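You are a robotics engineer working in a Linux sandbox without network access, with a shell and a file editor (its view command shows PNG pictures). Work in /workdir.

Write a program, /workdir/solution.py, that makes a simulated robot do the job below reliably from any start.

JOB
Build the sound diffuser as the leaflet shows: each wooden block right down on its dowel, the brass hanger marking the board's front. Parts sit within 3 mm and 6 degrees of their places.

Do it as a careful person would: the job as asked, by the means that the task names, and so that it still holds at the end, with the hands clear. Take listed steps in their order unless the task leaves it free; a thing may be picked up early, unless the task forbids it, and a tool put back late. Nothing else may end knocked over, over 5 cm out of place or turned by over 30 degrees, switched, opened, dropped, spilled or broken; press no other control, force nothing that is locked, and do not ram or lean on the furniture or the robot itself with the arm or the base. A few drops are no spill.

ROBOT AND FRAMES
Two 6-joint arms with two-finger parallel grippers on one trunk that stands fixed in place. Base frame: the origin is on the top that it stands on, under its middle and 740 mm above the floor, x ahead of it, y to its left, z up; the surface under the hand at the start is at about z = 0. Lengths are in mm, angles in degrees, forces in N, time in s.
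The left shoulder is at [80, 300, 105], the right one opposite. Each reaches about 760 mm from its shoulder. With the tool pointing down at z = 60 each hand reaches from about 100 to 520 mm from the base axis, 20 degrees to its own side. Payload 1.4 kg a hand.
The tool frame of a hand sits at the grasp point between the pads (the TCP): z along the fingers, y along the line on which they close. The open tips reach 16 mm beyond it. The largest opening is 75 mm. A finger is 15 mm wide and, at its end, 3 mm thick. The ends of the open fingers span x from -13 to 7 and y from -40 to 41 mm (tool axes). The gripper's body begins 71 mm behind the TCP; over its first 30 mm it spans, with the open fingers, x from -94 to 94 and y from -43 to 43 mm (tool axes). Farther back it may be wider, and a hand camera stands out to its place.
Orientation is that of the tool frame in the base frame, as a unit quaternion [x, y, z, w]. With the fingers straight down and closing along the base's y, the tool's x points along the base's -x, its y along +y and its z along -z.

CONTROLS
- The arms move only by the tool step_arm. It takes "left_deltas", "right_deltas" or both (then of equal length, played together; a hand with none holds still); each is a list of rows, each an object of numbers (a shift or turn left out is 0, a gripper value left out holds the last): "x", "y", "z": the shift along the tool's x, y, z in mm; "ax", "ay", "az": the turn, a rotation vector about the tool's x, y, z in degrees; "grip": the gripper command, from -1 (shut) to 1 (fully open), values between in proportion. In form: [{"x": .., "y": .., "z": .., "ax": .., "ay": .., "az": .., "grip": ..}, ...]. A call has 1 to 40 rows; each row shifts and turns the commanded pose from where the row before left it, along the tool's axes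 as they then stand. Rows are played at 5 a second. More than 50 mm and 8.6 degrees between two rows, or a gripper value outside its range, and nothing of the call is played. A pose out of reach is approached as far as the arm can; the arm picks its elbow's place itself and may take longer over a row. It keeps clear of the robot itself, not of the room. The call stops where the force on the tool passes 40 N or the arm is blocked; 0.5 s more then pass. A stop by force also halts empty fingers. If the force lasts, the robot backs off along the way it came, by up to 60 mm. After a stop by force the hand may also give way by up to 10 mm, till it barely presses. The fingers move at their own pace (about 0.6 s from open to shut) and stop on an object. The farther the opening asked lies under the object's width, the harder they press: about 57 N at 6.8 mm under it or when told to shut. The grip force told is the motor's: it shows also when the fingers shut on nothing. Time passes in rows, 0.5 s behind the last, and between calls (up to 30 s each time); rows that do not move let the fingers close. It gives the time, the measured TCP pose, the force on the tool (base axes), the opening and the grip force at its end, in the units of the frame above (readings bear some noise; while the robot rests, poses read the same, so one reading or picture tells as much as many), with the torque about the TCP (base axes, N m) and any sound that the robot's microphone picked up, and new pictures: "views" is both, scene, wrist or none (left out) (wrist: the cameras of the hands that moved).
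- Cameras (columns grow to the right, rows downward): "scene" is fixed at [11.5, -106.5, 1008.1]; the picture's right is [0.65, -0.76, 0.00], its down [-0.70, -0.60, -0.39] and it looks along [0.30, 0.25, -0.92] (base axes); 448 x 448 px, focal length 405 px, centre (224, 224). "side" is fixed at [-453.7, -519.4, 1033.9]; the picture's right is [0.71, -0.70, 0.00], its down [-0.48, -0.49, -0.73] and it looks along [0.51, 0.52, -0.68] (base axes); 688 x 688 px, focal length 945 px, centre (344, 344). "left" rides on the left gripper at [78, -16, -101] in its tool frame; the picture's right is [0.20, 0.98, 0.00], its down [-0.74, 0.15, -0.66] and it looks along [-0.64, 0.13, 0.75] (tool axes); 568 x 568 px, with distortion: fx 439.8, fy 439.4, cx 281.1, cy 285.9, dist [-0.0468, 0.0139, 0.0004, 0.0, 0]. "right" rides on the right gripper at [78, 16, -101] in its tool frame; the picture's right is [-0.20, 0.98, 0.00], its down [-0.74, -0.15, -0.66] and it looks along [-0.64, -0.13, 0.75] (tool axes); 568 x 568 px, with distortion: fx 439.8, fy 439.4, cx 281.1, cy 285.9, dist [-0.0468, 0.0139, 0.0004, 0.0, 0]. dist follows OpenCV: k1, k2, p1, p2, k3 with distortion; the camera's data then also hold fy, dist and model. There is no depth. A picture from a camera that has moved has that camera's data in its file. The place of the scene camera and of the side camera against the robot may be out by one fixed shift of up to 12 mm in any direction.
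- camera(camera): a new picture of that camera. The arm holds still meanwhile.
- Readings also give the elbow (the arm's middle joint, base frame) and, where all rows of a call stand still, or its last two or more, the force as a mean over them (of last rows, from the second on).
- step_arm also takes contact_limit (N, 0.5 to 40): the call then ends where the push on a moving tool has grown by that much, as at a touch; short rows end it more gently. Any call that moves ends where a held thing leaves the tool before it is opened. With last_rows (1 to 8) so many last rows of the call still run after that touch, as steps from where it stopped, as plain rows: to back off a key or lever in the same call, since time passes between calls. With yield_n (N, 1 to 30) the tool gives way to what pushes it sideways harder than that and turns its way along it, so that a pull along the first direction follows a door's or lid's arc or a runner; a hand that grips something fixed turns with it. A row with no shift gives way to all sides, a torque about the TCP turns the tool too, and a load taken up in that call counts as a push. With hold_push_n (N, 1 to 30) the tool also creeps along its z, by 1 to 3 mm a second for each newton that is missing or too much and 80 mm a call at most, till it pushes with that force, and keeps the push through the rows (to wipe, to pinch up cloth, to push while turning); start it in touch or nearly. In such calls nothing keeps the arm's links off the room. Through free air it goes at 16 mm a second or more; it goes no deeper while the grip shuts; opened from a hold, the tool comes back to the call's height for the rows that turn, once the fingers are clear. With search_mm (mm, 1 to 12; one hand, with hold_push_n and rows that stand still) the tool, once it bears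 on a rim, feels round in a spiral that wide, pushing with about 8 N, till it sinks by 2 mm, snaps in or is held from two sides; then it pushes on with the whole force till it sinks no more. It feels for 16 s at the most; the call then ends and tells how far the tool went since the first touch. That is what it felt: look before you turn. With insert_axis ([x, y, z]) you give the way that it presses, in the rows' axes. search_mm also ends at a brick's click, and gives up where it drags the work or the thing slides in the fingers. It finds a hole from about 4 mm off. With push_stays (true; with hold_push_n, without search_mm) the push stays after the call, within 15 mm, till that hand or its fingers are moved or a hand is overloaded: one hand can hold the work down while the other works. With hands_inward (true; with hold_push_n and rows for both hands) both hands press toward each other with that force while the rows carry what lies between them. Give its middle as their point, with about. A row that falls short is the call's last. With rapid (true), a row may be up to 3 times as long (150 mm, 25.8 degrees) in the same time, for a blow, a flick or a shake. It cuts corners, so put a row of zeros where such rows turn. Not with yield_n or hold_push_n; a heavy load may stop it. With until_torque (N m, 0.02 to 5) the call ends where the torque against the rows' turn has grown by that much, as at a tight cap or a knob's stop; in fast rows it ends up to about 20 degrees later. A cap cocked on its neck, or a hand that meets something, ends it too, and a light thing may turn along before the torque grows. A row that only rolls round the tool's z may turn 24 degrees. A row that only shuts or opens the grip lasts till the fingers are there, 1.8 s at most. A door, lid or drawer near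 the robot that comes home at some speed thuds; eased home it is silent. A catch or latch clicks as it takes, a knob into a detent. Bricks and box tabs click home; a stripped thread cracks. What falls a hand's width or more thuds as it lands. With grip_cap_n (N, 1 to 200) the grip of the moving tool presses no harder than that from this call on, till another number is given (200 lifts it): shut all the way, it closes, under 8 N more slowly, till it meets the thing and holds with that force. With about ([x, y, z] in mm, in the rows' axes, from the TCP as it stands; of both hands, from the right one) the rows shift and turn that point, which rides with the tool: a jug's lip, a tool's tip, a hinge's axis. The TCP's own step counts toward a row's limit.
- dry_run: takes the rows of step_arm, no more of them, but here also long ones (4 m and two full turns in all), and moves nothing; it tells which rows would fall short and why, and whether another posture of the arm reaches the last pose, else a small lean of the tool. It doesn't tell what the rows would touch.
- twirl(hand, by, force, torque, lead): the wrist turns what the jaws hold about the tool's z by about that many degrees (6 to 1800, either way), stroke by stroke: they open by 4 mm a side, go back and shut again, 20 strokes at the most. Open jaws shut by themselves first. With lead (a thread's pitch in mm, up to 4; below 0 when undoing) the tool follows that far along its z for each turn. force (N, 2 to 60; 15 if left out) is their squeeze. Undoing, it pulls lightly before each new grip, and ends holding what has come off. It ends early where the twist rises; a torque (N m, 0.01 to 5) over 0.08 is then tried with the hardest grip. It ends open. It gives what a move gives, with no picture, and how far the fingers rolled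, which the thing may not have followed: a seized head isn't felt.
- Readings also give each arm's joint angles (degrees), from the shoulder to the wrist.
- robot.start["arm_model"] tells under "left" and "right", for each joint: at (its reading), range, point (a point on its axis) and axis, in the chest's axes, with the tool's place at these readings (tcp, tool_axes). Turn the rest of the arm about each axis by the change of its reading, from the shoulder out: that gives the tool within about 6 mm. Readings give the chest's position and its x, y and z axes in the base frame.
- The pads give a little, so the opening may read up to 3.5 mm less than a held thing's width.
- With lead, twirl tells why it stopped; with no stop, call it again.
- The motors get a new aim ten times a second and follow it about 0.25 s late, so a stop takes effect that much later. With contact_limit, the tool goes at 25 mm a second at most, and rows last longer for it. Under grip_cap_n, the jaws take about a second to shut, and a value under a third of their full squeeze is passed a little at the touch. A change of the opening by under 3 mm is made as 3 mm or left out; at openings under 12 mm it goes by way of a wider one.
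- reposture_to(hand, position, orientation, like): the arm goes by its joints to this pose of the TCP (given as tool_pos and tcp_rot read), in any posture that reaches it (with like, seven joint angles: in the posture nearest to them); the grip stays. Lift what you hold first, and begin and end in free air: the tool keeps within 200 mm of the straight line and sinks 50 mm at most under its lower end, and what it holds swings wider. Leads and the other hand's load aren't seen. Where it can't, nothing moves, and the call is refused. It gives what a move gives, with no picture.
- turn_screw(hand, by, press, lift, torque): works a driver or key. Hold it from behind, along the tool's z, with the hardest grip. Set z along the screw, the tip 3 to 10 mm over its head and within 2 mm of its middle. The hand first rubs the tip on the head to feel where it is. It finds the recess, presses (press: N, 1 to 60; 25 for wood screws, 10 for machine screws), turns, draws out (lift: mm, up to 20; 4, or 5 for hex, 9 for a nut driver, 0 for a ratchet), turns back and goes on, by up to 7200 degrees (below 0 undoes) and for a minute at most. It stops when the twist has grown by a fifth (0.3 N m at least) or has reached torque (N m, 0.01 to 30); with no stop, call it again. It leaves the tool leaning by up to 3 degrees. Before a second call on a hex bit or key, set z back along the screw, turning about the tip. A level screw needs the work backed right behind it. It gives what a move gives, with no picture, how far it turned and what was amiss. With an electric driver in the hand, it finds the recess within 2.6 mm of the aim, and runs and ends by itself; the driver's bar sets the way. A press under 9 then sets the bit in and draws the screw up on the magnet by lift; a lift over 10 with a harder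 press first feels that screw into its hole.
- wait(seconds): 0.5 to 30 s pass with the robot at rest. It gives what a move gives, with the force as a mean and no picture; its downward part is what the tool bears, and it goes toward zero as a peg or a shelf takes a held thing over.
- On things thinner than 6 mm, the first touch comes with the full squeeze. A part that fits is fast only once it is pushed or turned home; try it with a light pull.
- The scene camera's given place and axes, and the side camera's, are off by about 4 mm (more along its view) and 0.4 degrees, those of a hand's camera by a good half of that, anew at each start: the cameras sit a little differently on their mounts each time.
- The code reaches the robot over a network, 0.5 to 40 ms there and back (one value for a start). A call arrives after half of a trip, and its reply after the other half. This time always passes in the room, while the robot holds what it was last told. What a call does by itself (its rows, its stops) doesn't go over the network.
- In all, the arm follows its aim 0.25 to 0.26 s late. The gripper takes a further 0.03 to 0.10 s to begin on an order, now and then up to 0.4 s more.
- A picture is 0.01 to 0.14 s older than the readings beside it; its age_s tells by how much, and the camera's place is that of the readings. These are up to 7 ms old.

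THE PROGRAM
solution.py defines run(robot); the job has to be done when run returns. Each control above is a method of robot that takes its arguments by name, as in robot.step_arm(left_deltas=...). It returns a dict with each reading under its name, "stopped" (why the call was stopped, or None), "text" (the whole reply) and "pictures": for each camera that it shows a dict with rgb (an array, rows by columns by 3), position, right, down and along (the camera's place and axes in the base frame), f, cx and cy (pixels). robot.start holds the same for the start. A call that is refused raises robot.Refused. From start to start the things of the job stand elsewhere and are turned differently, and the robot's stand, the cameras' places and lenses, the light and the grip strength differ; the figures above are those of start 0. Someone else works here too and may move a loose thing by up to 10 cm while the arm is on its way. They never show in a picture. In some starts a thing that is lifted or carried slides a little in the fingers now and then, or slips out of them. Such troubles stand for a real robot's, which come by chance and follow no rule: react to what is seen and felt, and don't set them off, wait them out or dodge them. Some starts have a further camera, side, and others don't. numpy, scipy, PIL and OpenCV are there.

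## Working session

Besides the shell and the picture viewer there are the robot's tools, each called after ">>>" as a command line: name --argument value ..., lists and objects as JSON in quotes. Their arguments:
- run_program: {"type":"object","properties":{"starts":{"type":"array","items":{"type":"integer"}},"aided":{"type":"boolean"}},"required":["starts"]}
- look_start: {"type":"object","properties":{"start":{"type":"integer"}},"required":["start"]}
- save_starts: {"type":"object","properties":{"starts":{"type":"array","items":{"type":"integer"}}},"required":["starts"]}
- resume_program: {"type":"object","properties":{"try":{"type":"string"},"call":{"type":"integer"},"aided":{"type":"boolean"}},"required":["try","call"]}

Start 0 reads:
time: 0.0
left_tool_pos: [397.5, 296.5, 112.8]
left_tcp_rot: [-0.001, 1.0, -0.003, -0.01]
left_contact_force: [0.8, 0.2, 0.3]
left_moment: [0.01, -0.01, 0.01]
left_gripper_width: 75.0
left_finger_force: 0.1
left_joint angles: [0.4, 25.6, 0.0, 76.1, 79.4, 89.7, 0.4]
left_elbow: [194.1, 299.0, 343.0]
right_tool_pos: [398.2, -296.0, 119.8]
right_tcp_rot: [0.0, 1.0, 0.004, -0.017]
right_contact_force: [0.4, 0.8, -0.5]
right_moment: [-0.03, 0.0, 0.0]
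right_gripper_width: 75.0
right_finger_force: 0.0
right_joint angles: [0.4, 26.7, 0.0, 73.1, 82.1, 89.6, 0.4]
right_elbow: [198.1, -298.8, 341.0]
chest position: [0.1, 0.0, 104.8]
chest axes: [[1.0, 0.0, 0.0], [0.0, 1.0, 0.0], [0.0, 0.0, 1.0]]
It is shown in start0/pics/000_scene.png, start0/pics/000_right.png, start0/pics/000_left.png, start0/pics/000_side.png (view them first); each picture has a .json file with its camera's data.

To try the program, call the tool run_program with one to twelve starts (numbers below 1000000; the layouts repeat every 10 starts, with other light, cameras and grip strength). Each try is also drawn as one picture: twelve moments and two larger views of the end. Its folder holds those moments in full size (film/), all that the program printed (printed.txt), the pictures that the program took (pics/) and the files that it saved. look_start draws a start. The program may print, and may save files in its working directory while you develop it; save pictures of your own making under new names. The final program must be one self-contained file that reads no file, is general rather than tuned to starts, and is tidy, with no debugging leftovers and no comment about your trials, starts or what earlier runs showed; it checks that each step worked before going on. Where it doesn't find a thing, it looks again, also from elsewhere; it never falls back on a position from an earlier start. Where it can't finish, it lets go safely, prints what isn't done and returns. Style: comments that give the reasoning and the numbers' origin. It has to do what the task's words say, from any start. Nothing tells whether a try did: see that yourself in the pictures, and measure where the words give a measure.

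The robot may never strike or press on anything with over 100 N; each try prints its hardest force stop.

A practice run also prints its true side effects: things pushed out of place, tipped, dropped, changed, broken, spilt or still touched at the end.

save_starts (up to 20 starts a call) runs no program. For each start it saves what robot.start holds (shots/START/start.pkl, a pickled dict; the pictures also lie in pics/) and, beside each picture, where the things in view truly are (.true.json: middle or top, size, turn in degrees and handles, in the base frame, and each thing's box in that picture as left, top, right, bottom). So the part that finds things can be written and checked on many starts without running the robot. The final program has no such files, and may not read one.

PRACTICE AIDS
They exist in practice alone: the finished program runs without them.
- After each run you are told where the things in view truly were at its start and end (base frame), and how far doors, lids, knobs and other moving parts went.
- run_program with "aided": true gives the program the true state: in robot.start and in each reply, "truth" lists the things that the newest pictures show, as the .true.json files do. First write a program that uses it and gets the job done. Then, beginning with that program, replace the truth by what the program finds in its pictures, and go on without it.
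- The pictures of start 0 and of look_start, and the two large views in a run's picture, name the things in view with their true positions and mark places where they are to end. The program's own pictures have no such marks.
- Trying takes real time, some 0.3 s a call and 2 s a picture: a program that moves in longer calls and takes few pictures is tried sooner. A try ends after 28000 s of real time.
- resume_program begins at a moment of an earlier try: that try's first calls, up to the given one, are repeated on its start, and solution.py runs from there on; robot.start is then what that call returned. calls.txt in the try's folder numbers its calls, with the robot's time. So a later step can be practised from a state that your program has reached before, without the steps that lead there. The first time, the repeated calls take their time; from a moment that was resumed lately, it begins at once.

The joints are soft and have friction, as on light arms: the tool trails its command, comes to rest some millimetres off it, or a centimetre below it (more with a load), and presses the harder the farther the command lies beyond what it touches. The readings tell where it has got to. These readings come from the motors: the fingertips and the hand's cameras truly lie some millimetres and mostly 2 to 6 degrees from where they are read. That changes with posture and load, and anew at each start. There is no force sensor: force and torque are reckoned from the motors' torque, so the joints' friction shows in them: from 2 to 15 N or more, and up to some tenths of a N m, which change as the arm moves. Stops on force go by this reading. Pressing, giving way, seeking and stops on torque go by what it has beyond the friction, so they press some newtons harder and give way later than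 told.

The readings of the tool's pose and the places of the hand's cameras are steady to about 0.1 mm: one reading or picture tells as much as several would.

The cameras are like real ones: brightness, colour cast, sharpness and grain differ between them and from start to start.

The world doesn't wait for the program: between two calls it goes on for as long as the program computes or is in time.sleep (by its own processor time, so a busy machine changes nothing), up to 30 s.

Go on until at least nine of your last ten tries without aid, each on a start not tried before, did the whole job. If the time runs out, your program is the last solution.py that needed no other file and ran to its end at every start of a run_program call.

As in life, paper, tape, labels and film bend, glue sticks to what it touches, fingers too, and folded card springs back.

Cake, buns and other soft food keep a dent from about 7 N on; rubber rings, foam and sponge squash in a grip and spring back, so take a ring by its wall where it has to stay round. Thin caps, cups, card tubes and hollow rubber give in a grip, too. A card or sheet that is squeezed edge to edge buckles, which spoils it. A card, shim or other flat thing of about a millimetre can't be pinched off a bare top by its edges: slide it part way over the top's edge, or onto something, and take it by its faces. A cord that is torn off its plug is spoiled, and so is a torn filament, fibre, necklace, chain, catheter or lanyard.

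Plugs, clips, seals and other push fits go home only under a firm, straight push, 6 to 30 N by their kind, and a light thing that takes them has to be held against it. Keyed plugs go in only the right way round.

```bash
cd /workdir; ls -laR . | head -50; cat start0/pics/*.json; nproc; free -g; python3 -c "import cv2, scipy, numpy; print(cv2.__version__, scipy.__version__, numpy.__version__)"; pip list 2>/dev/null
```

```text
.:
total 16
drwxr-xr-x  4 agent agent 4096 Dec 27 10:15 .
drwxr-xr-x 22 root  root  4096 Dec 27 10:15 ..
drwxr-xr-x  2 agent agent 4096 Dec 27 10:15 pics
drwxr-xr-x  3 agent agent 4096 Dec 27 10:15 start0

./pics:
total 8
drwxr-xr-x 2 agent agent 4096 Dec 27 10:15 .
drwxr-xr-x 4 agent agent 4096 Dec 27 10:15 ..

./start0:
total 12
drwxr-xr-x 3 agent agent 4096 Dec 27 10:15 .
drwxr-xr-x 4 agent agent 4096 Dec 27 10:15 ..
drwxr-xr-x 2 agent agent 4096 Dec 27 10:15 pics

./start0/pics:
total 1920
drwxr-xr-x 2 agent agent   4096 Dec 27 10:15 .
drwxr-xr-x 3 agent agent   4096 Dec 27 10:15 ..
-rw-r--r-- 1 agent agent    271 Jan  1  1970 000_left.json
-rw-r--r-- 1 agent agent 461955 Jan  1  1970 000_left.png
-rw-r--r-- 1 agent agent    271 Jan  1  1970 000_right.json
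-rw-r--r-- 1 agent agent 375048 Jan  1  1970 000_right.png
-rw-r--r-- 1 agent agent    196 Jan  1  1970 000_scene.json
-rw-r--r-- 1 agent agent 329999 Jan  1  1970 000_scene.png
-rw-r--r-- 1 agent agent    198 Jan  1  1970 000_side.json
-rw-r--r-- 1 agent agent 768119 Jan  1  1970 000_side.png
{"position": [320.4, 280.1, 214.2], "right": [-0.2035, 0.9791, -0.0021], "down": [0.7508, 0.1574, 0.6415], "along": [0.6284, 0.1289, -0.7672], "f": 439.8, "cx": 281.1, "cy": 285.9, "fy": 439.4, "dist": [-0.0468, 0.0139, 0.0004, 0.0, 0], "model": "radial", "age_s": 0.035}{"position": [323.8, -280.7, 223.3], "right": [0.2027, 0.9792, 0.0001], "down": [0.7598, -0.1573, 0.6308], "along": [0.6177, -0.1278, -0.776], "f": 439.8, "cx": 281.1, "cy": 285.9, "fy": 439.4, "dist": [-0.0468, 0.0139, 0.0004, 0.0, 0], "model": "radial", "age_s": 0.027}{"position": [11.5, -106.5, 1008.1], "right": [0.6501, -0.7599, 0.0], "down": [-0.6994, -0.5983, -0.3911], "along": [0.2972, 0.2542, -0.9204], "f": 404.9, "cx": 224.0, "cy": 224.0, "age_s": 0.039}{"position": [-453.7, -519.4, 1033.9], "right": [0.7108, -0.7034, 0.0], "down": [-0.4805, -0.4856, -0.7303], "along": [0.5137, 0.5191, -0.6831], "f": 945.1, "cx": 344.0, "cy": 344.0, "age_s": 0.036}2
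               total        used        free      shared  buff/cache   available
Mem:               3           0           3           0           0           3
Swap:              0           0           0
4.12.0 1.16.1 2.3.5
```

View /workdir/start0/pics/000_scene.png

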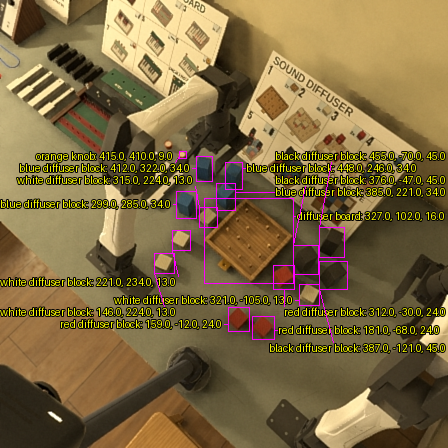

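View /workdir/start0/pics/000_side.png

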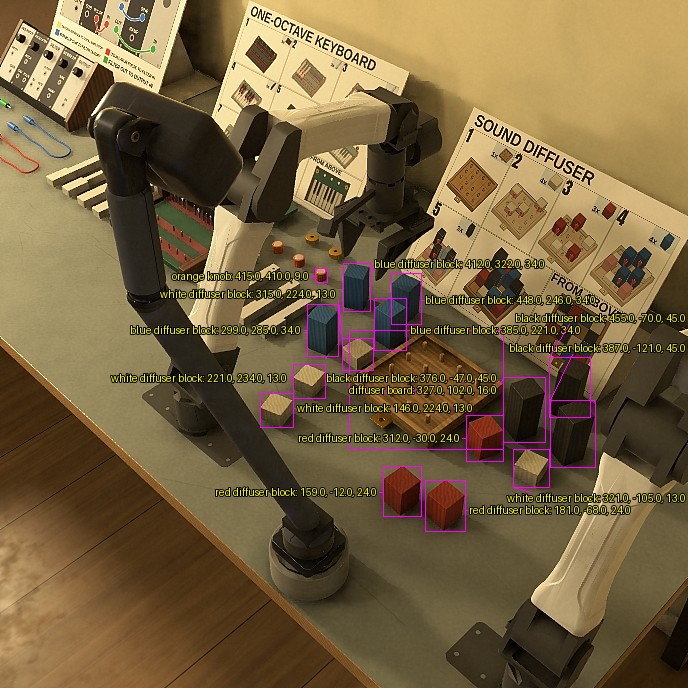

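View /workdir/start0/pics/000_left.png

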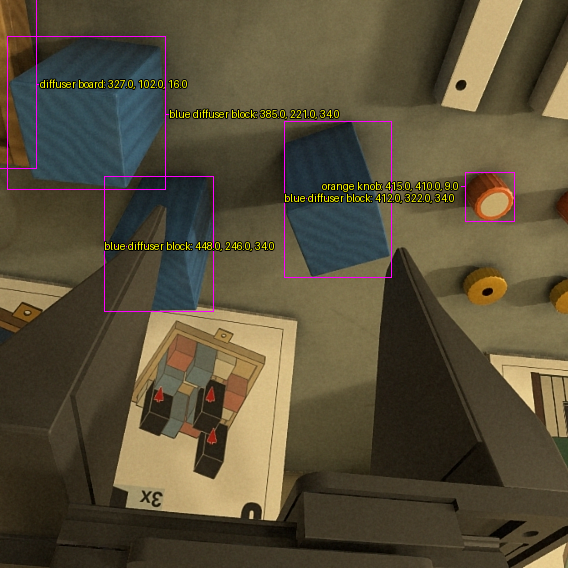

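View /workdir/start0/pics/000_right.png

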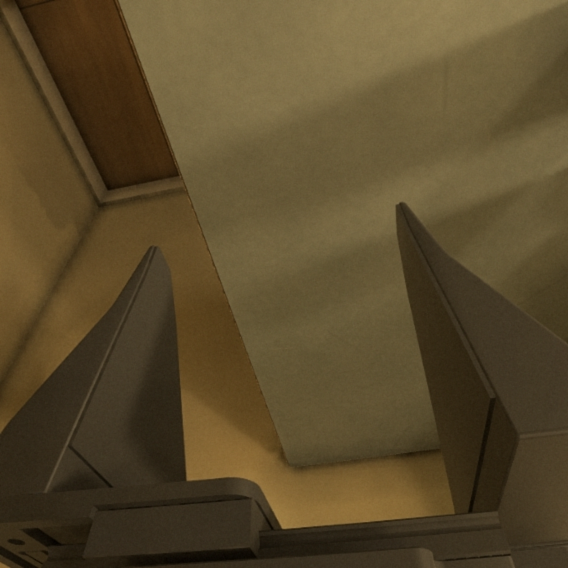

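>>> save_starts --starts '[0,1,2,3,4,5,6,7,8,9,10,11,12,13,14,15,16,17,18,19]'

```text
shots/0: start.pkl, pics/000_scene.true.json, pics/000_right.true.json, pics/000_left.true.json, pics/000_side.true.json
shots/1: start.pkl, pics/000_scene.true.json, pics/000_right.true.json, pics/000_left.true.json, pics/000_side.true.json
shots/2: start.pkl, pics/000_scene.true.json, pics/000_right.true.json, pics/000_left.true.json, pics/000_side.true.json
shots/3: start.pkl, pics/000_scene.true.json, pics/000_right.true.json, pics/000_left.true.json, pics/000_side.true.json
shots/4: start.pkl, pics/000_scene.true.json, pics/000_right.true.json, pics/000_left.true.json, pics/000_side.true.json
shots/5: start.pkl, pics/000_scene.true.json, pics/000_right.true.json, pics/000_left.true.json, pics/000_side.true.json
shots/6: start.pkl, pics/000_scene.true.json, pics/000_right.true.json, pics/000_left.true.json, pics/000_side.true.json
shots/7: start.pkl, pics/000_scene.true.json, pics/000_right.true.json, pics/000_left.true.json, pics/000_side.true.json
shots/8: start.pkl, pics/000_scene.true.json, pics/000_right.true.json, pics/000_left.true.json, pics/000_side.true.json
shots/9: start.pkl, pics/000_scene.true.json, pics/000_right.true.json, pics/000_left.true.json, pics/000_side.true.json
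shots/10: start.pkl, pics/000_scene.true.json, pics/000_right.true.json, pics/000_left.true.json, pics/000_side.true.json
shots/11: start.pkl, pics/000_scene.true.json, pics/000_right.true.json, pics/000_left.true.json, pics/000_side.true.json
shots/12: start.pkl, pics/000_scene.true.json, pics/000_right.true.json, pics/000_left.true.json, pics/000_side.true.json
shots/13: start.pkl, pics/000_scene.true.json, pics/000_right.true.json, pics/000_left.true.json, pics/000_side.true.json
shots/14: start.pkl, pics/000_scene.true.json, pics/000_right.true.json, pics/000_left.true.json, pics/000_side.true.json
shots/15: start.pkl, pics/000_scene.true.json, pics/000_right.true.json, pics/000_left.true.json, pics/000_side.true.json
shots/16: start.pkl, pics/000_scene.true.json, pics/000_right.true.json, pics/000_left.true.json, pics/000_side.true.json
shots/17: start.pkl, pics/000_scene.true.json, pics/000_right.true.json, pics/000_left.true.json, pics/000_side.true.json
shots/18: start.pkl, pics/000_scene.true.json, pics/000_right.true.json, pics/000_left.true.json, pics/000_side.true.json
shots/19: start.pkl, pics/000_scene.true.json, pics/000_right.true.json, pics/000_left.true.json, pics/000_side.true.json
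```

```bash
cd /workdir; ls shots/0 shots/0/pics; cat shots/0/pics/000_scene.true.json; echo; python3 -c "
import pickle
d=pickle.load(open('shots/0/start.pkl','rb'))
for k,v in d.items():
    if k=='pictures':
        for c,p in v.items(): print(c,{a:(b if a!='rgb' else b.shape) for a,b in p.items()})
    else: print(k,repr(v))
"; for i in $(seq 0 19); do ls shots/$i/pics | tr '\n' ' '; echo; done
```

```text
shots/0:
pics
start.pkl

shots/0/pics:
000_left.json
000_left.png
000_left.true.json
000_right.json
000_right.png
000_right.true.json
000_scene.json
000_scene.png
000_scene.true.json
000_side.json
000_side.png
000_side.true.json
{"time_s": 0.0, "things": [{"name": "diffuser board", "centre": [327.0, 102.0, 16.0], "size": [164.0, 186.0, 32.0], "yaw": -92.0, "tilt": 0, "foot_top_z": [0.0, 32.0], "box": [204, 198, 293, 283]}, {"name": "white diffuser block", "centre": [221.0, 234.0, 13.0], "size": [35.0, 35.0, 26.0], "yaw": -77.0, "tilt": 0, "foot_top_z": [0.0, 26.0], "box": [172, 230, 190, 250]}, {"name": "white diffuser block", "centre": [321.0, -105.0, 13.0], "size": [35.0, 35.0, 26.0], "yaw": -80.0, "tilt": 0, "foot_top_z": [0.0, 26.0], "box": [299, 284, 319, 305]}, {"name": "white diffuser block", "centre": [146.0, 224.0, 13.0], "size": [35.0, 35.0, 26.0], "yaw": -73.0, "tilt": 0, "foot_top_z": [0.0, 26.0], "box": [154, 253, 174, 273]}, {"name": "red diffuser block", "centre": [159.0, -12.0, 24.0], "size": [35.0, 35.0, 47.0], "yaw": -94.0, "tilt": 0, "foot_top_z": [0.0, 47.0], "box": [228, 307, 249, 331]}, {"name": "white diffuser block", "centre": [315.0, 224.0, 13.0], "size": [35.0, 35.0, 26.0], "yaw": -93.0, "tilt": 0, "foot_top_z": [0.0, 26.0], "box": [199, 207, 217, 227]}, {"name": "red diffuser block", "centre": [312.0, -30.0, 24.0], "size": [35.0, 35.0,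 47.0], "yaw": -108.0, "tilt": 0, "foot_top_z": [0.0, 47.0], "box": [273, 265, 294, 289]}, {"name": "blue diffuser block", "centre": [299.0, 285.0, 34.0], "size": [35.0, 35.0, 68.0], "yaw": -76.0, "tilt": 0, "foot_top_z": [0.0, 68.0], "box": [176, 191, 196, 218]}, {"name": "red diffuser block", "centre": [181.0, -68.0, 24.0], "size": [35.0, 35.0, 47.0], "yaw": -93.0, "tilt": 0, "foot_top_z": [0.0, 47.0], "box": [252, 316, 274, 339]}, {"name": "blue diffuser block", "centre": [385.0, 221.0, 34.0], "size": [35.0, 35.0, 68.0], "yaw": -90.0, "tilt": 0, "foot_top_z": [0.0, 68.0], "box": [216, 183, 235, 210]}, {"name": "black diffuser block", "centre": [376.0, -47.0, 45.0], "size": [35.0, 35.0, 89.0], "yaw": -111.0, "tilt": 0, "foot_top_z": [0.0, 89.0], "box": [293, 245, 318, 274]}, {"name": "blue diffuser block", "centre": [412.0, 322.0, 34.0], "size": [35.0, 35.0, 68.0], "yaw": -63.0, "tilt": 0, "foot_top_z": [0.0, 68.0], "box": [196, 156, 212, 181]}, {"name": "black diffuser block", "centre": [387.0, -121.0, 45.0], "size": [35.0, 35.0, 89.0], "yaw": -110.0, "tilt": 0, "foot_top_z": [0.0, 89.0], "box": [319, 261, 347, 289]}, {"name": "blue diffuser block", "centre": [448.0, 246.0, 34.0], "size": [35.0, 35.0, 68.0], "yaw": -81.0, "tilt": 0, "foot_top_z": [0.0, 68.0], "box": [225, 162, 242, 189]}, {"name": "black diffuser block", "centre": [455.0, -70.0, 45.0], "size": [35.0, 35.0, 89.0], "yaw": -78.0, "tilt": 0, "foot_top_z": [0.0, 89.0], "box": [319, 227, 344, 257]}, {"name": "orange knob", "centre": [415.0, 410.0, 9.0], "size": [20.0, 20.0, 17.0], "yaw": -180.0, "tilt": 0, "foot_top_z": [0.0, 17.0], "box": [179, 151, 186, 158]}]}
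stopped None
text 'time: 0.0\nleft_tool_pos: [397.5, 296.5, 112.8]\nleft_tcp_rot: [-0.001, 1.0, -0.003, -0.01]\nleft_contact_force: [0.8, 0.2, 0.3]\nleft_moment: [0.01, -0.01, 0.01]\nleft_gripper_width: 75.0\nleft_finger_force: 0.1\nleft_joint angles: [0.4, 25.6, 0.0, 76.1, 79.4, 89.7, 0.4]\nleft_elbow: [194.1, 299.0, 343.0]\nright_tool_pos: [398.2, -296.0, 119.8]\nright_tcp_rot: [0.0, 1.0, 0.004, -0.017]\nright_contact_force: [0.4, 0.8, -0.5]\nright_moment: [-0.03, 0.0, 0.0]\nright_gripper_width: 75.0\nright_finger_force: 0.0\nright_joint angles: [0.4, 26.7, 0.0, 73.1, 82.1, 89.6, 0.4]\nright_elbow: [198.1, -298.8, 341.0]\nchest position: [0.1, 0.0, 104.8]\nchest axes: [[1.0, 0.0, 0.0], [0.0, 1.0, 0.0], [0.0, 0.0, 1.0]]'
time 0.0
left_tool_pos [397.5, 296.5, 112.8]
left_tcp_rot [-0.001, 1.0, -0.003, -0.01]
left_contact_force [0.8, 0.2, 0.3]
left_moment [0.01, -0.01, 0.01]
left_gripper_width 75.0
left_finger_force 0.1
left_joint angles [0.4, 25.6, 0.0, 76.1, 79.4, 89.7, 0.4]
left_elbow [194.1, 299.0, 343.0]
right_tool_pos [398.2, -296.0, 119.8]
right_tcp_rot [0.0, 1.0, 0.004, -0.017]
right_contact_force [0.4, 0.8, -0.5]
right_moment [-0.03, 0.0, 0.0]
right_gripper_width 75.0
right_finger_force 0.0
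right_joint angles [0.4, 26.7, 0.0, 73.1, 82.1, 89.6, 0.4]
right_elbow [198.1, -298.8, 341.0]
chest position [0.1, 0.0, 104.8]
chest axes [[1.0, 0.0, 0.0], [0.0, 1.0, 0.0], [0.0, 0.0, 1.0]]
scene {'position': array([  11.5, -106.5, 1008.1]), 'right': array([ 0.6501, -0.7599,  0.    ]), 'down': array([-0.6994, -0.5983, -0.3911]), 'along': array([ 0.2972,  0.2542, -0.9204]), 'f': 404.9, 'cx': 224.0, 'cy': 224.0, 'age_s': 0.039, 'rgb': (448, 448, 3)}
right {'position': array([ 323.8, -280.7,  223.3]), 'right': array([2.027e-01, 9.792e-01, 1.000e-04]), 'down': array([ 0.7598, -0.1573,  0.6308]), 'along': array([ 0.6177, -0.1278, -0.776 ]), 'f': 439.8, 'cx': 281.1, 'cy': 285.9, 'fy': 439.4, 'dist': array([-0.0468,  0.0139,  0.0004,  0.    ,  0.    ]), 'model': 'radial', 'age_s': 0.027, 'rgb': (568, 568, 3)}
left {'position': array([320.4, 280.1, 214.2]), 'right': array([-0.2035,  0.9791, -0.0021]), 'down': array([0.7508, 0.1574, 0.6415]), 'along': array([ 0.6284,  0.1289, -0.7672]), 'f': 439.8, 'cx': 281.1, 'cy': 285.9, 'fy': 439.4, 'dist': array([-0.0468,  0.0139,  0.0004,  0.    ,  0.    ]), 'model': 'radial', 'age_s': 0.035, 'rgb': (568, 568, 3)}
side {'position': array([-453.7, -519.4, 1033.9]), 'right': array([ 0.7108, -0.7034,  0.    ]), 'down': array([-0.4805, -0.4856, -0.7303]), 'along': array([ 0.5137,  0.5191, -0.6831]), 'f': 945.1, 'cx': 344.0, 'cy': 344.0, 'age_s': 0.036, 'rgb': (688, 688, 3)}
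arm_model {'left': {'at': [0.37, 25.61, 0.0, 76.07, 79.41, 89.65, 0.44], 'range': [[-148.0, 173.0], [-88.0, 118.0], [0.0, 0.0], [2.0, 175.0], [-88.0, 88.0], [2.0, 178.0], [-118.0, 118.0]], 'point': [[60.0, 300.0, -40.9], [80.0, 299.8, 0.0], [80.0, 299.8, 0.0], [194.1, 299.1, 238.1], [446.2, 297.5, 247.3], [484.3, 297.3, 172.6], [444.1, 297.3, 138.0]], 'axis': [[0.0, 0.0, -1.0], [0.0064, 1.0, 0.0], [0.0, 0.0, 0.0], [0.0064, 1.0, 0.0], [0.0064, 1.0, 0.0], [0.9998, -0.0064, -0.0188], [0.0188, 0.0059, 0.9998]], 'slides': [False, False, False, False, False, False, False], 'tcp': [397.6, 296.5, 7.9], 'tool_axes': [[-0.9998, -0.0013, 0.0188], [-0.0014, 1.0, -0.0059], [-0.0188, -0.0059, -0.9998]]}, 'right': {'at': [0.42, 26.65, 0.0, 73.14, 82.08, 89.58, 0.38], 'range': [[-148.0, 173.0], [-88.0, 118.0], [0.0, 0.0], [2.0, 175.0], [-88.0, 88.0], [2.0, 178.0], [-118.0, 118.0]], 'point': [[60.0, -300.0, -40.9], [80.0, -299.8, 0.0], [80.0, -299.8, 0.0], [198.4, -299.0, 236.0], [450.1, -297.1, 253.4], [487.1, -296.9, 178.2], [446.5, -296.9, 144.2]], 'axis': [[0.0, 0.0, 1.0], [-0.0073, 1.0, 0.0], [0.0, 0.0, 0.0], [-0.0073, 1.0, 0.0], [-0.0073, 1.0, 0.0], [-0.9994, -0.0073, 0.0327], [-0.0327, 0.0071, -0.9994]], 'slides': [False, False, False, False, False, False, False], 'tcp': [398.2, -296.0, 14.7], 'tool_axes': [[-0.9995, -0.0007, 0.0327], [-0.0005, 1.0, 0.0071], [-0.0327, 0.0071, -0.9994]]}}
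000_left.json 000_left.png 000_left.true.json 000_right.json 000_right.png 000_right.true.json 000_scene.json 000_scene.png 000_scene.true.json 000_side.json 000_side.png 000_side.true.json 
000_left.json 000_left.png 000_left.true.json 000_right.json 000_right.png 000_right.true.json 000_scene.json 000_scene.png 000_scene.true.json 000_side.json 000_side.png 000_side.true.json 
000_left.json 000_left.png 000_left.true.json 000_right.json 000_right.png 000_right.true.json 000_scene.json 000_scene.png 000_scene.true.json 000_side.json 000_side.png 000_side.true.json 
000_left.json 000_left.png 000_left.true.json 000_right.json 000_right.png 000_right.true.json 000_scene.json 000_scene.png 000_scene.true.json 000_side.json 000_side.png 000_side.true.json 
000_left.json 000_left.png 000_left.true.json 000_right.json 000_right.png 000_right.true.json 000_scene.json 000_scene.png 000_scene.true.json 000_side.json 000_side.png 000_side.true.json 
000_left.json 000_left.png 000_left.true.json 000_right.json 000_right.png 000_right.true.json 000_scene.json 000_scene.png 000_scene.true.json 000_side.json 000_side.png 000_side.true.json 
000_left.json 000_left.png 000_left.true.json 000_right.json 000_right.png 000_right.true.json 000_scene.json 000_scene.png 000_scene.true.json 000_side.json 000_side.png 000_side.true.json 
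000_left.json 000_left.png 000_left.true.json 000_right.json 000_right.png 000_right.true.json 000_scene.json 000_scene.png 000_scene.true.json 000_side.json 000_side.png 000_side.true.json 
000_left.json 000_left.png 000_left.true.json 000_right.json 000_right.png 000_right.true.json 000_scene.json 000_scene.png 000_scene.true.json 000_side.json 000_side.png 000_side.true.json 
000_left.json 000_left.png 000_left.true.json 000_right.json 000_right.png 000_right.true.json 000_scene.json 000_scene.png 000_scene.true.json 000_side.json 000_side.png 000_side.true.json 
000_left.json 000_left.png 000_left.true.json 000_right.json 000_right.png 000_right.true.json 000_scene.json 000_scene.png 000_scene.true.json 000_side.json 000_side.png 000_side.true.json 
000_left.json 000_left.png 000_left.true.json 000_right.json 000_right.png 000_right.true.json 000_scene.json 000_scene.png 000_scene.true.json 000_side.json 000_side.png 000_side.true.json 
000_left.json 000_left.png 000_left.true.json 000_right.json 000_right.png 000_right.true.json 000_scene.json 000_scene.png 000_scene.true.json 000_side.json 000_side.png 000_side.true.json 
000_left.json 000_left.png 000_left.true.json 000_right.json 000_right.png 000_right.true.json 000_scene.json 000_scene.png 000_scene.true.json 000_side.json 000_side.png 000_side.true.json 
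000_left.json 000_left.png 000_left.true.json 000_right.json 000_right.png 000_right.true.json 000_scene.json 000_scene.png 000_scene.true.json 000_side.json 000_side.png 000_side.true.json 
000_left.json 000_left.png 000_left.true.json 000_right.json 000_right.png 000_right.true.json 000_scene.json 000_scene.png 000_scene.true.json 000_side.json 000_side.png 000_side.true.json 
000_left.json 000_left.png 000_left.true.json 000_right.json 000_right.png 000_right.true.json 000_scene.json 000_scene.png 000_scene.true.json 000_side.json 000_side.png 000_side.true.json 
000_left.json 000_left.png 000_left.true.json 000_right.json 000_right.png 000_right.true.json 000_scene.json 000_scene.png 000_scene.true.json 000_side.json 000_side.png 000_side.true.json 
000_left.json 000_left.png 000_left.true.json 000_right.json 000_right.png 000_right.true.json 000_scene.json 000_scene.png 000_scene.true.json 000_side.json 000_side.png 000_side.true.json 
000_left.json 000_left.png 000_left.true.json 000_right.json 000_right.png 000_right.true.json 000_scene.json 000_scene.png 000_scene.true.json 000_side.json 000_side.png 000_side.true.json 
```

View /workdir/shots/0/pics/000_side.png

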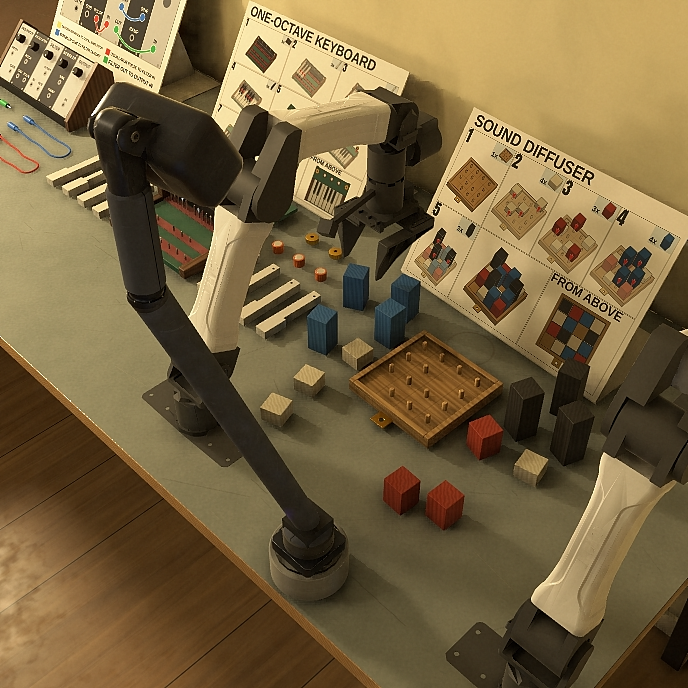

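```bash
cd /workdir; mkdir -p tmp; cat > tmp/mont.py <<'E'
import cv2, numpy as np, sys
def mont(ims, cols):
    h=max(i.shape[0] for i in ims); w=max(i.shape[1] for i in ims)
    rows=(len(ims)+cols-1)//cols
    M=np.zeros((rows*h,cols*w,3),np.uint8)
    for k,i in enumerate(ims):
        M[k//cols*h:k//cols*h+i.shape[0],k%cols*w:k%cols*w+i.shape[1]]=i
    return M
E
python3 - <<'E'
import sys; sys.path.insert(0,'tmp')
from mont import *
ims=[cv2.imread(f'shots/{i}/pics/000_side.png') for i in range(10)]
cv2.imwrite('tmp/side_a.png',mont(ims[1:5],2))
cv2.imwrite('tmp/side_b.png',mont(ims[5:9],2))
ims=[cv2.imread(f'shots/{i}/pics/000_scene.png') for i in range(12)]
cv2.imwrite('tmp/scene_a.png',mont(ims,4))
import json
for i in range(20):
    d=json.load(open(f'shots/{i}/pics/000_scene.true.json'))
    print(i,[ (t['centre'],t['yaw'],t['size']) for t in d['things'] if 'board' in t['name']], {c:sum(c in t['name'] for t in d['things'] if 'block' in t['name']) for c in ['white','red','blue','black']}, [t['name'] for t in d['things'] if 'diffuser' not in t['name']])
    print('   ',open(f'shots/{i}/pics/000_scene.json').read())
E
```

```text
0 [([327.0, 102.0, 16.0], -92.0, [164.0, 186.0, 32.0])] {'white': 4, 'red': 3, 'blue': 4, 'black': 3} ['orange knob']
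    {"position": [11.5, -106.5, 1008.1], "right": [0.6501, -0.7599, 0.0], "down": [-0.6994, -0.5983, -0.3911], "along": [0.2972, 0.2542, -0.9204], "f": 404.9, "cx": 224.0, "cy": 224.0, "age_s": 0.039}
1 [([368.0, 74.0, 16.0], -96.0, [164.0, 186.0, 32.0])] {'white': 4, 'red': 3, 'blue': 4, 'black': 3} ['orange knob']
    {"position": [-5.9, -11.6, 1005.6], "right": [0.2154, -0.9765, 0.0], "down": [-0.9302, -0.2052, -0.3044], "along": [0.2973, 0.0656, -0.9525], "f": 466.1, "cx": 224.0, "cy": 224.0, "age_s": 0.102}
2 [([376.0, 98.0, 16.0], -95.0, [164.0, 186.0, 32.0])] {'white': 4, 'red': 3, 'blue': 4, 'black': 3} ['orange knob']
    {"position": [-49.4, -178.3, 977.0], "right": [0.7506, -0.6607, 0.0], "down": [-0.5793, -0.6581, -0.4809], "along": [0.3177, 0.361, -0.8768], "f": 518.7, "cx": 224.0, "cy": 224.0, "age_s": 0.106}
3 [([311.0, 87.0, 16.0], -93.0, [164.0, 186.0, 32.0])] {'white': 4, 'red': 3, 'blue': 4, 'black': 3} ['orange knob']
    {"position": [110.1, -302.2, 987.1], "right": [0.9788, -0.2049, 0.0], "down": [-0.1854, -0.8855, -0.4262], "along": [0.0873, 0.4171, -0.9046], "f": 455.8, "cx": 224.0, "cy": 224.0, "age_s": 0.111}
4 [([349.0, 94.0, 16.0], -89.0, [164.0, 186.0, 32.0])] {'white': 4, 'red': 3, 'blue': 4, 'black': 3} ['orange knob']
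    {"position": [74.9, -37.5, 987.9], "right": [0.503, -0.8643, 0.0], "down": [-0.8354, -0.4862, -0.2562], "along": [0.2215, 0.1289, -0.9666], "f": 411.9, "cx": 224.0, "cy": 224.0, "age_s": 0.066}
5 [([363.0, 38.0, 16.0], -90.0, [164.0, 186.0, 32.0])] {'white': 4, 'red': 3, 'blue': 4, 'black': 3} ['orange knob']
    {"position": [67.9, -0.0, 1005.6], "right": [-0.0057, -1.0, 0.0], "down": [-0.9826, 0.0056, -0.1857], "along": [0.1857, -0.0011, -0.9826], "f": 504.8, "cx": 224.0, "cy": 224.0, "age_s": 0.021}
6 [([288.0, 48.0, 16.0], -86.0, [164.0, 186.0, 32.0])] {'white': 4, 'red': 3, 'blue': 4, 'black': 3} ['orange knob']
    {"position": [54.1, 96.7, 962.7], "right": [-0.244, -0.9698, 0.0], "down": [-0.9539, 0.24, -0.18], "along": [0.1745, -0.0439, -0.9837], "f": 457.3, "cx": 224.0, "cy": 224.0, "age_s": 0.043}
7 [([379.0, 83.0, 16.0], -96.0, [164.0, 186.0, 32.0])] {'white': 4, 'red': 3, 'blue': 4, 'black': 3} ['orange knob']
    {"position": [-10.9, -157.9, 987.5], "right": [0.7527, -0.6584, 0.0], "down": [-0.5975, -0.6831, -0.42], "along": [0.2765, 0.3161, -0.9075], "f": 493.2, "cx": 224.0, "cy": 224.0, "age_s": 0.035}
8 [([296.0, 41.0, 16.0], -86.0, [164.0, 186.0, 32.0])] {'white': 4, 'red': 3, 'blue': 4, 'black': 3} ['orange knob']
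    {"position": [156.1, 31.3, 948.2], "right": [0.0758, -0.9971, 0.0], "down": [-0.9877, -0.0751, -0.1371], "along": [0.1367, 0.0104, -0.9906], "f": 450.3, "cx": 224.0, "cy": 224.0, "age_s": 0.042}
9 [([366.0, 84.0, 16.0], -87.0, [164.0, 186.0, 32.0])] {'white': 4, 'red': 3, 'blue': 4, 'black': 3} ['orange knob']
    {"position": [-159.6, -18.9, 992.4], "right": [0.0353, -0.9994, 0.0], "down": [-0.9262, -0.0327, -0.3756], "along": [0.3753, 0.0132, -0.9268], "f": 516.7, "cx": 224.0, "cy": 224.0, "age_s": 0.104}
10 [([327.0, 102.0, 16.0], -92.0, [164.0, 186.0, 32.0])] {'white': 4, 'red': 3, 'blue': 4, 'black': 3} ['orange knob']
    {"position": [-20.6, -101.6, 1000.6], "right": [0.5696, -0.8219, 0.0], "down": [-0.748, -0.5183, -0.4145], "along": [0.3407, 0.2361, -0.9101], "f": 408.6, "cx": 224.0, "cy": 224.0, "age_s": 0.044}
11 [([368.0, 74.0, 16.0], -96.0, [164.0, 186.0, 32.0])] {'white': 4, 'red': 3, 'blue': 4, 'black': 3} ['orange knob']
    {"position": [-15.1, -61.9, 1000.3], "right": [0.4356, -0.9001, 0.0], "down": [-0.8305, -0.4019, -0.3858], "along": [0.3473, 0.168, -0.9226], "f": 421.9, "cx": 224.0, "cy": 224.0, "age_s": 0.101}
12 [([376.0, 98.0, 16.0], -95.0, [164.0, 186.0, 32.0])] {'white': 4, 'red': 3, 'blue': 4, 'black': 3} ['orange knob']
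    {"position": [-96.4, -95.9, 976.3], "right": [0.3916, -0.9201, 0.0], "down": [-0.8082, -0.3439, -0.4781], "along": [0.4399, 0.1872, -0.8783], "f": 615.4, "cx": 224.0, "cy": 224.0, "age_s": 0.107}
13 [([311.0, 87.0, 16.0], -93.0, [164.0, 186.0, 32.0])] {'white': 4, 'red': 3, 'blue': 4, 'black': 3} ['orange knob']
    {"position": [-61.0, -128.2, 1002.5], "right": [0.4654, -0.8851, 0.0], "down": [-0.7982, -0.4197, -0.4321], "along": [0.3825, 0.2011, -0.9018], "f": 615.4, "cx": 224.0, "cy": 224.0, "age_s": 0.097}
14 [([349.0, 94.0, 16.0], -89.0, [164.0, 186.0, 32.0])] {'white': 4, 'red': 3, 'blue': 4, 'black': 3} ['orange knob']
    {"position": [-196.9, -102.4, 1263.4], "right": [0.384, -0.9234, 0.0], "down": [-0.8382, -0.3485, -0.4194], "along": [0.3873, 0.161, -0.9078], "f": 615.4, "cx": 224.0, "cy": 224.0, "age_s": 0.026}
15 [([363.0, 38.0, 16.0], -90.0, [164.0, 186.0, 32.0])] {'white': 4, 'red': 3, 'blue': 4, 'black': 3} ['orange knob']
    {"position": [60.5, -67.7, 1001.2], "right": [0.5085, -0.861, 0.0], "down": [-0.8273, -0.4886, -0.2773], "along": [0.2388, 0.141, -0.9608], "f": 439.3, "cx": 224.0, "cy": 224.0, "age_s": 0.031}
16 [([288.0, 48.0, 16.0], -86.0, [164.0, 186.0, 32.0])] {'white': 4, 'red': 3, 'blue': 4, 'black': 3} ['orange knob']
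    {"position": [98.6, 24.9, 975.7], "right": [-0.0247, -0.9997, 0.0], "down": [-0.9932, 0.0246, -0.1136], "along": [0.1135, -0.0028, -0.9935], "f": 487.6, "cx": 224.0, "cy": 224.0, "age_s": 0.103}
17 [([379.0, 83.0, 16.0], -96.0, [164.0, 186.0, 32.0])] {'white': 4, 'red': 3, 'blue': 4, 'black': 3} ['orange knob']
    {"position": [20.6, -36.4, 1012.8], "right": [0.133, -0.9911, 0.0], "down": [-0.962, -0.1291, -0.2406], "along": [0.2385, 0.032, -0.9706], "f": 491.7, "cx": 224.0, "cy": 224.0, "age_s": 0.042}
18 [([296.0, 41.0, 16.0], -86.0, [164.0, 186.0, 32.0])] {'white': 4, 'red': 3, 'blue': 4, 'black': 3} ['orange knob']
    {"position": [29.6, 53.7, 916.6], "right": [-0.1217, -0.9926, 0.0], "down": [-0.9487, 0.1163, -0.2941], "along": [0.2919, -0.0358, -0.9558], "f": 504.9, "cx": 224.0, "cy": 224.0, "age_s": 0.098}
19 [([366.0, 84.0, 16.0], -87.0, [164.0, 186.0, 32.0])] {'white': 4, 'red': 3, 'blue': 4, 'black': 3} ['orange knob']
    {"position": [-154.7, -168.6, 1350.4], "right": [0.4481, -0.894, 0.0], "down": [-0.8271, -0.4146, -0.3795], "along": [0.3392, 0.17, -0.9252], "f": 615.4, "cx": 224.0, "cy": 224.0, "age_s": 0.055}
```

View /workdir/tmp/side_a.png

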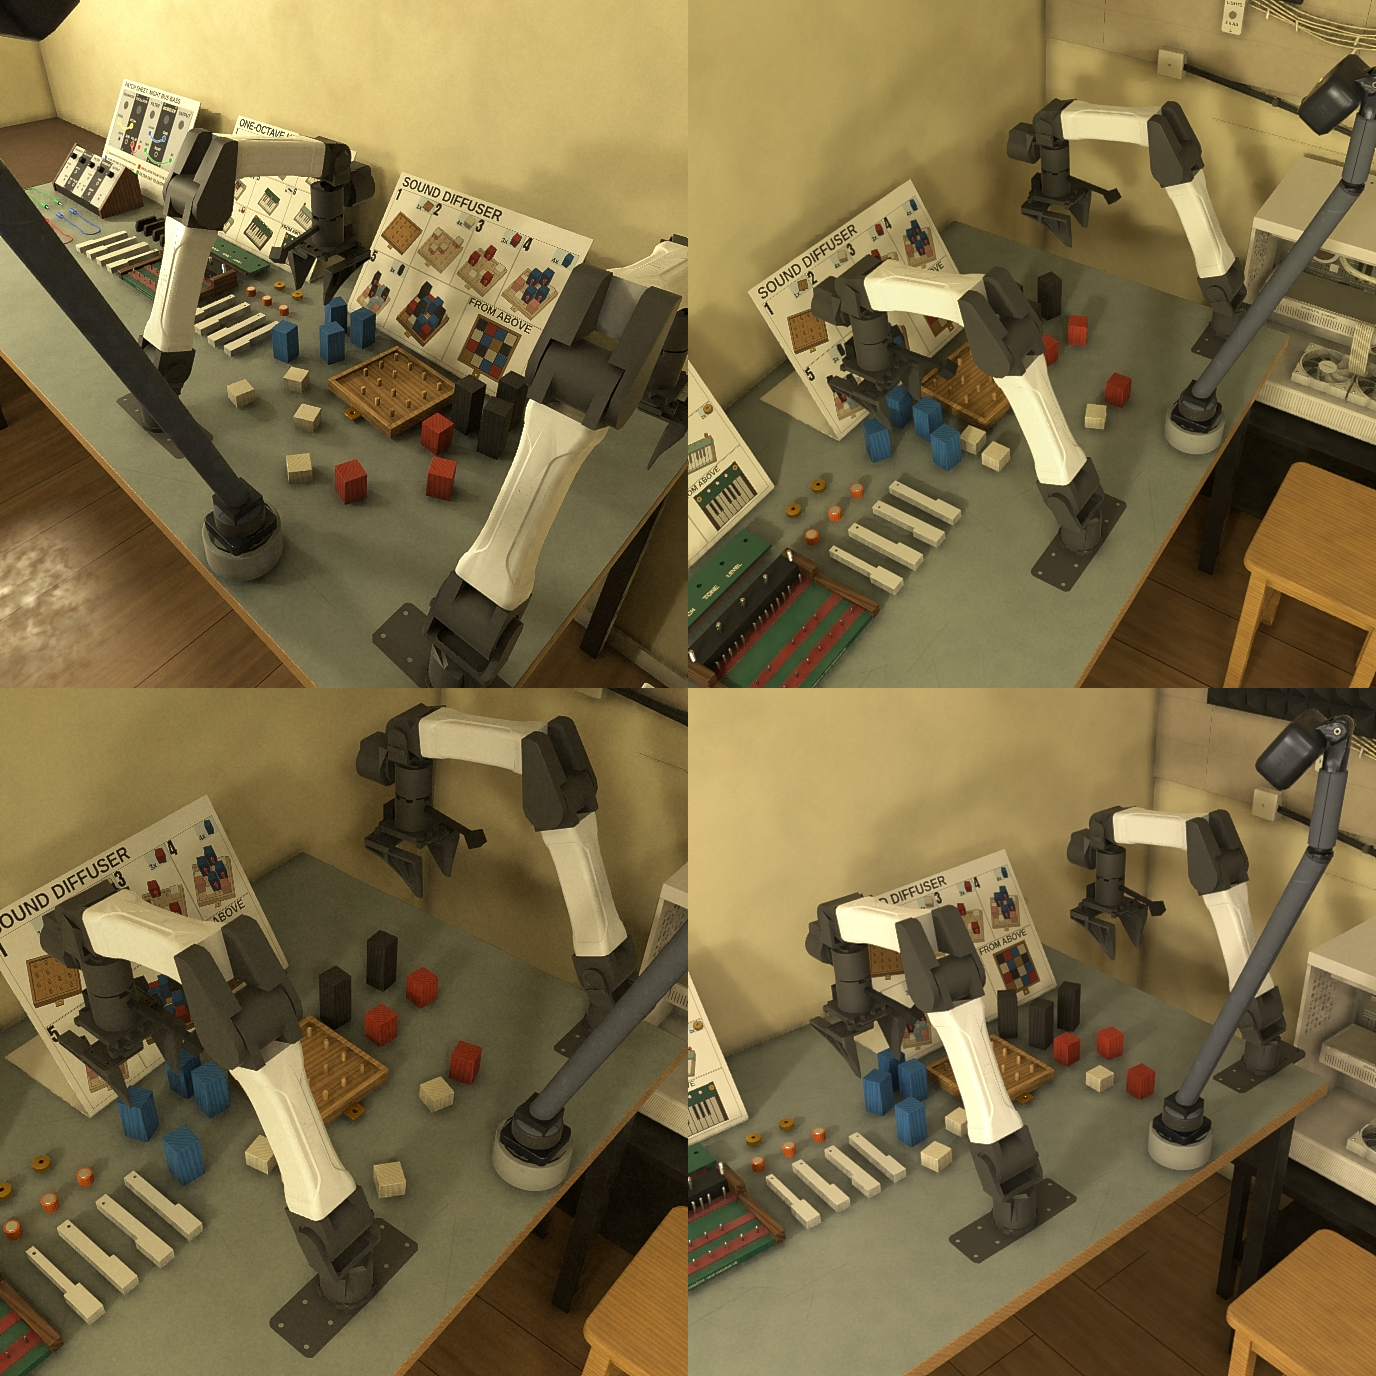

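View /workdir/tmp/scene_a.png

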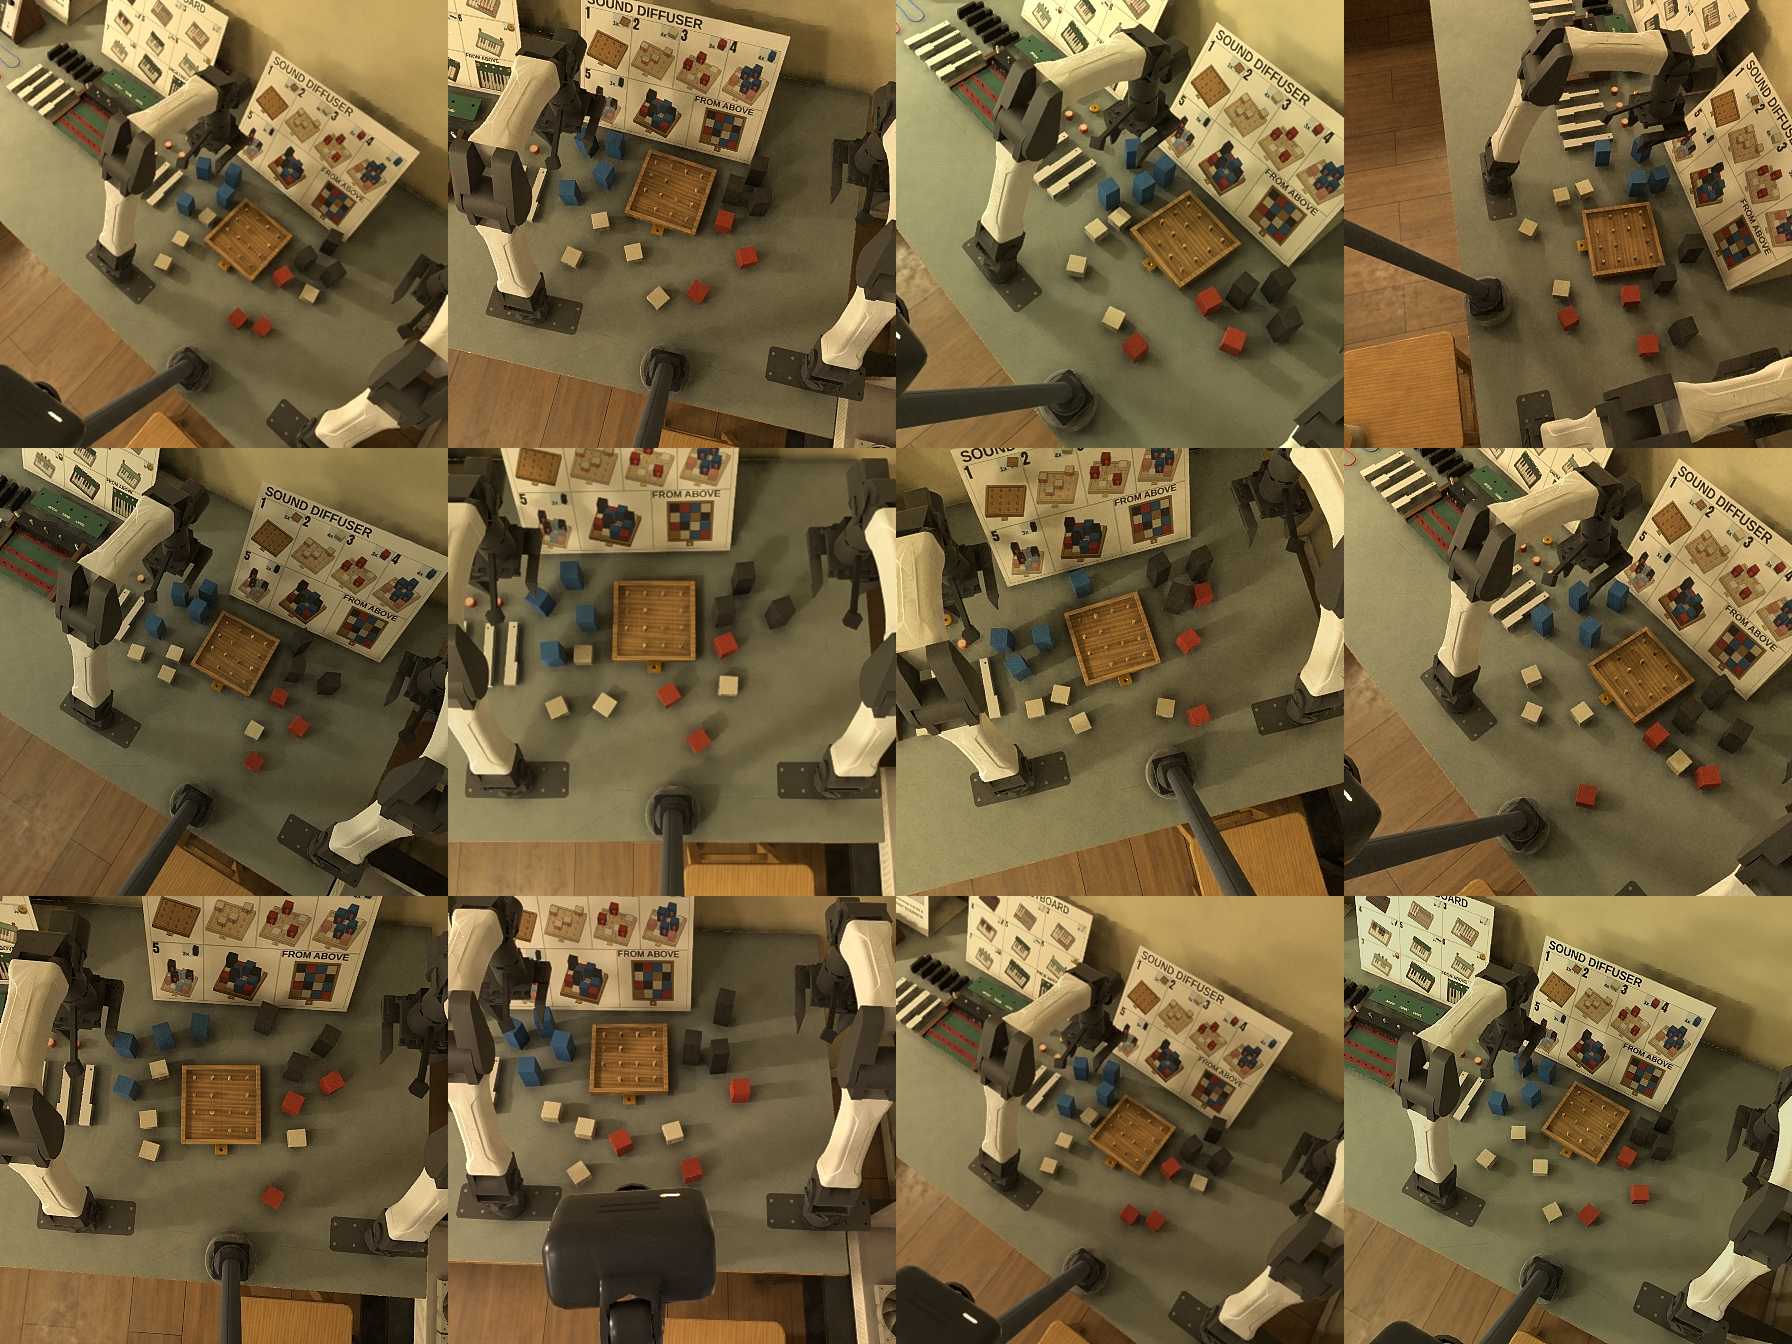

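```bash
cd /workdir; cat > tmp/rect.py <<'E'
import cv2, numpy as np, pickle, json, sys
sys.path.insert(0,'tmp')
from mont import mont
def proj(p,P):
    P=np.asarray(P,float)-p['position']
    x=P@p['right'];y=P@p['down'];z=P@p['along']
    return np.stack([p['cx']+p['f']*x/z,p['cy']+p['f']*y/z],-1)
ims=[]
for i in range(10):
    d=pickle.load(open(f'shots/{i}/start.pkl','rb'))
    p=d['pictures']['scene']
    t=json.load(open(f'shots/{i}/pics/000_scene.true.json'))['things'][0]
    c=np.array(t['centre'])
    u=proj(p,[c[0]+200,c[1]-90,70])
    im=p['rgb'][...,::-1]
    M=np.array([[4,0,200-4*u[0]],[0,4,200-4*u[1]]])
    ims.append(cv2.warpAffine(im,M,(400,400),flags=cv2.INTER_CUBIC))
cv2.imwrite('tmp/a.png',mont(ims,4))
E
python3 tmp/rect.py
```

```text
(no output)
```

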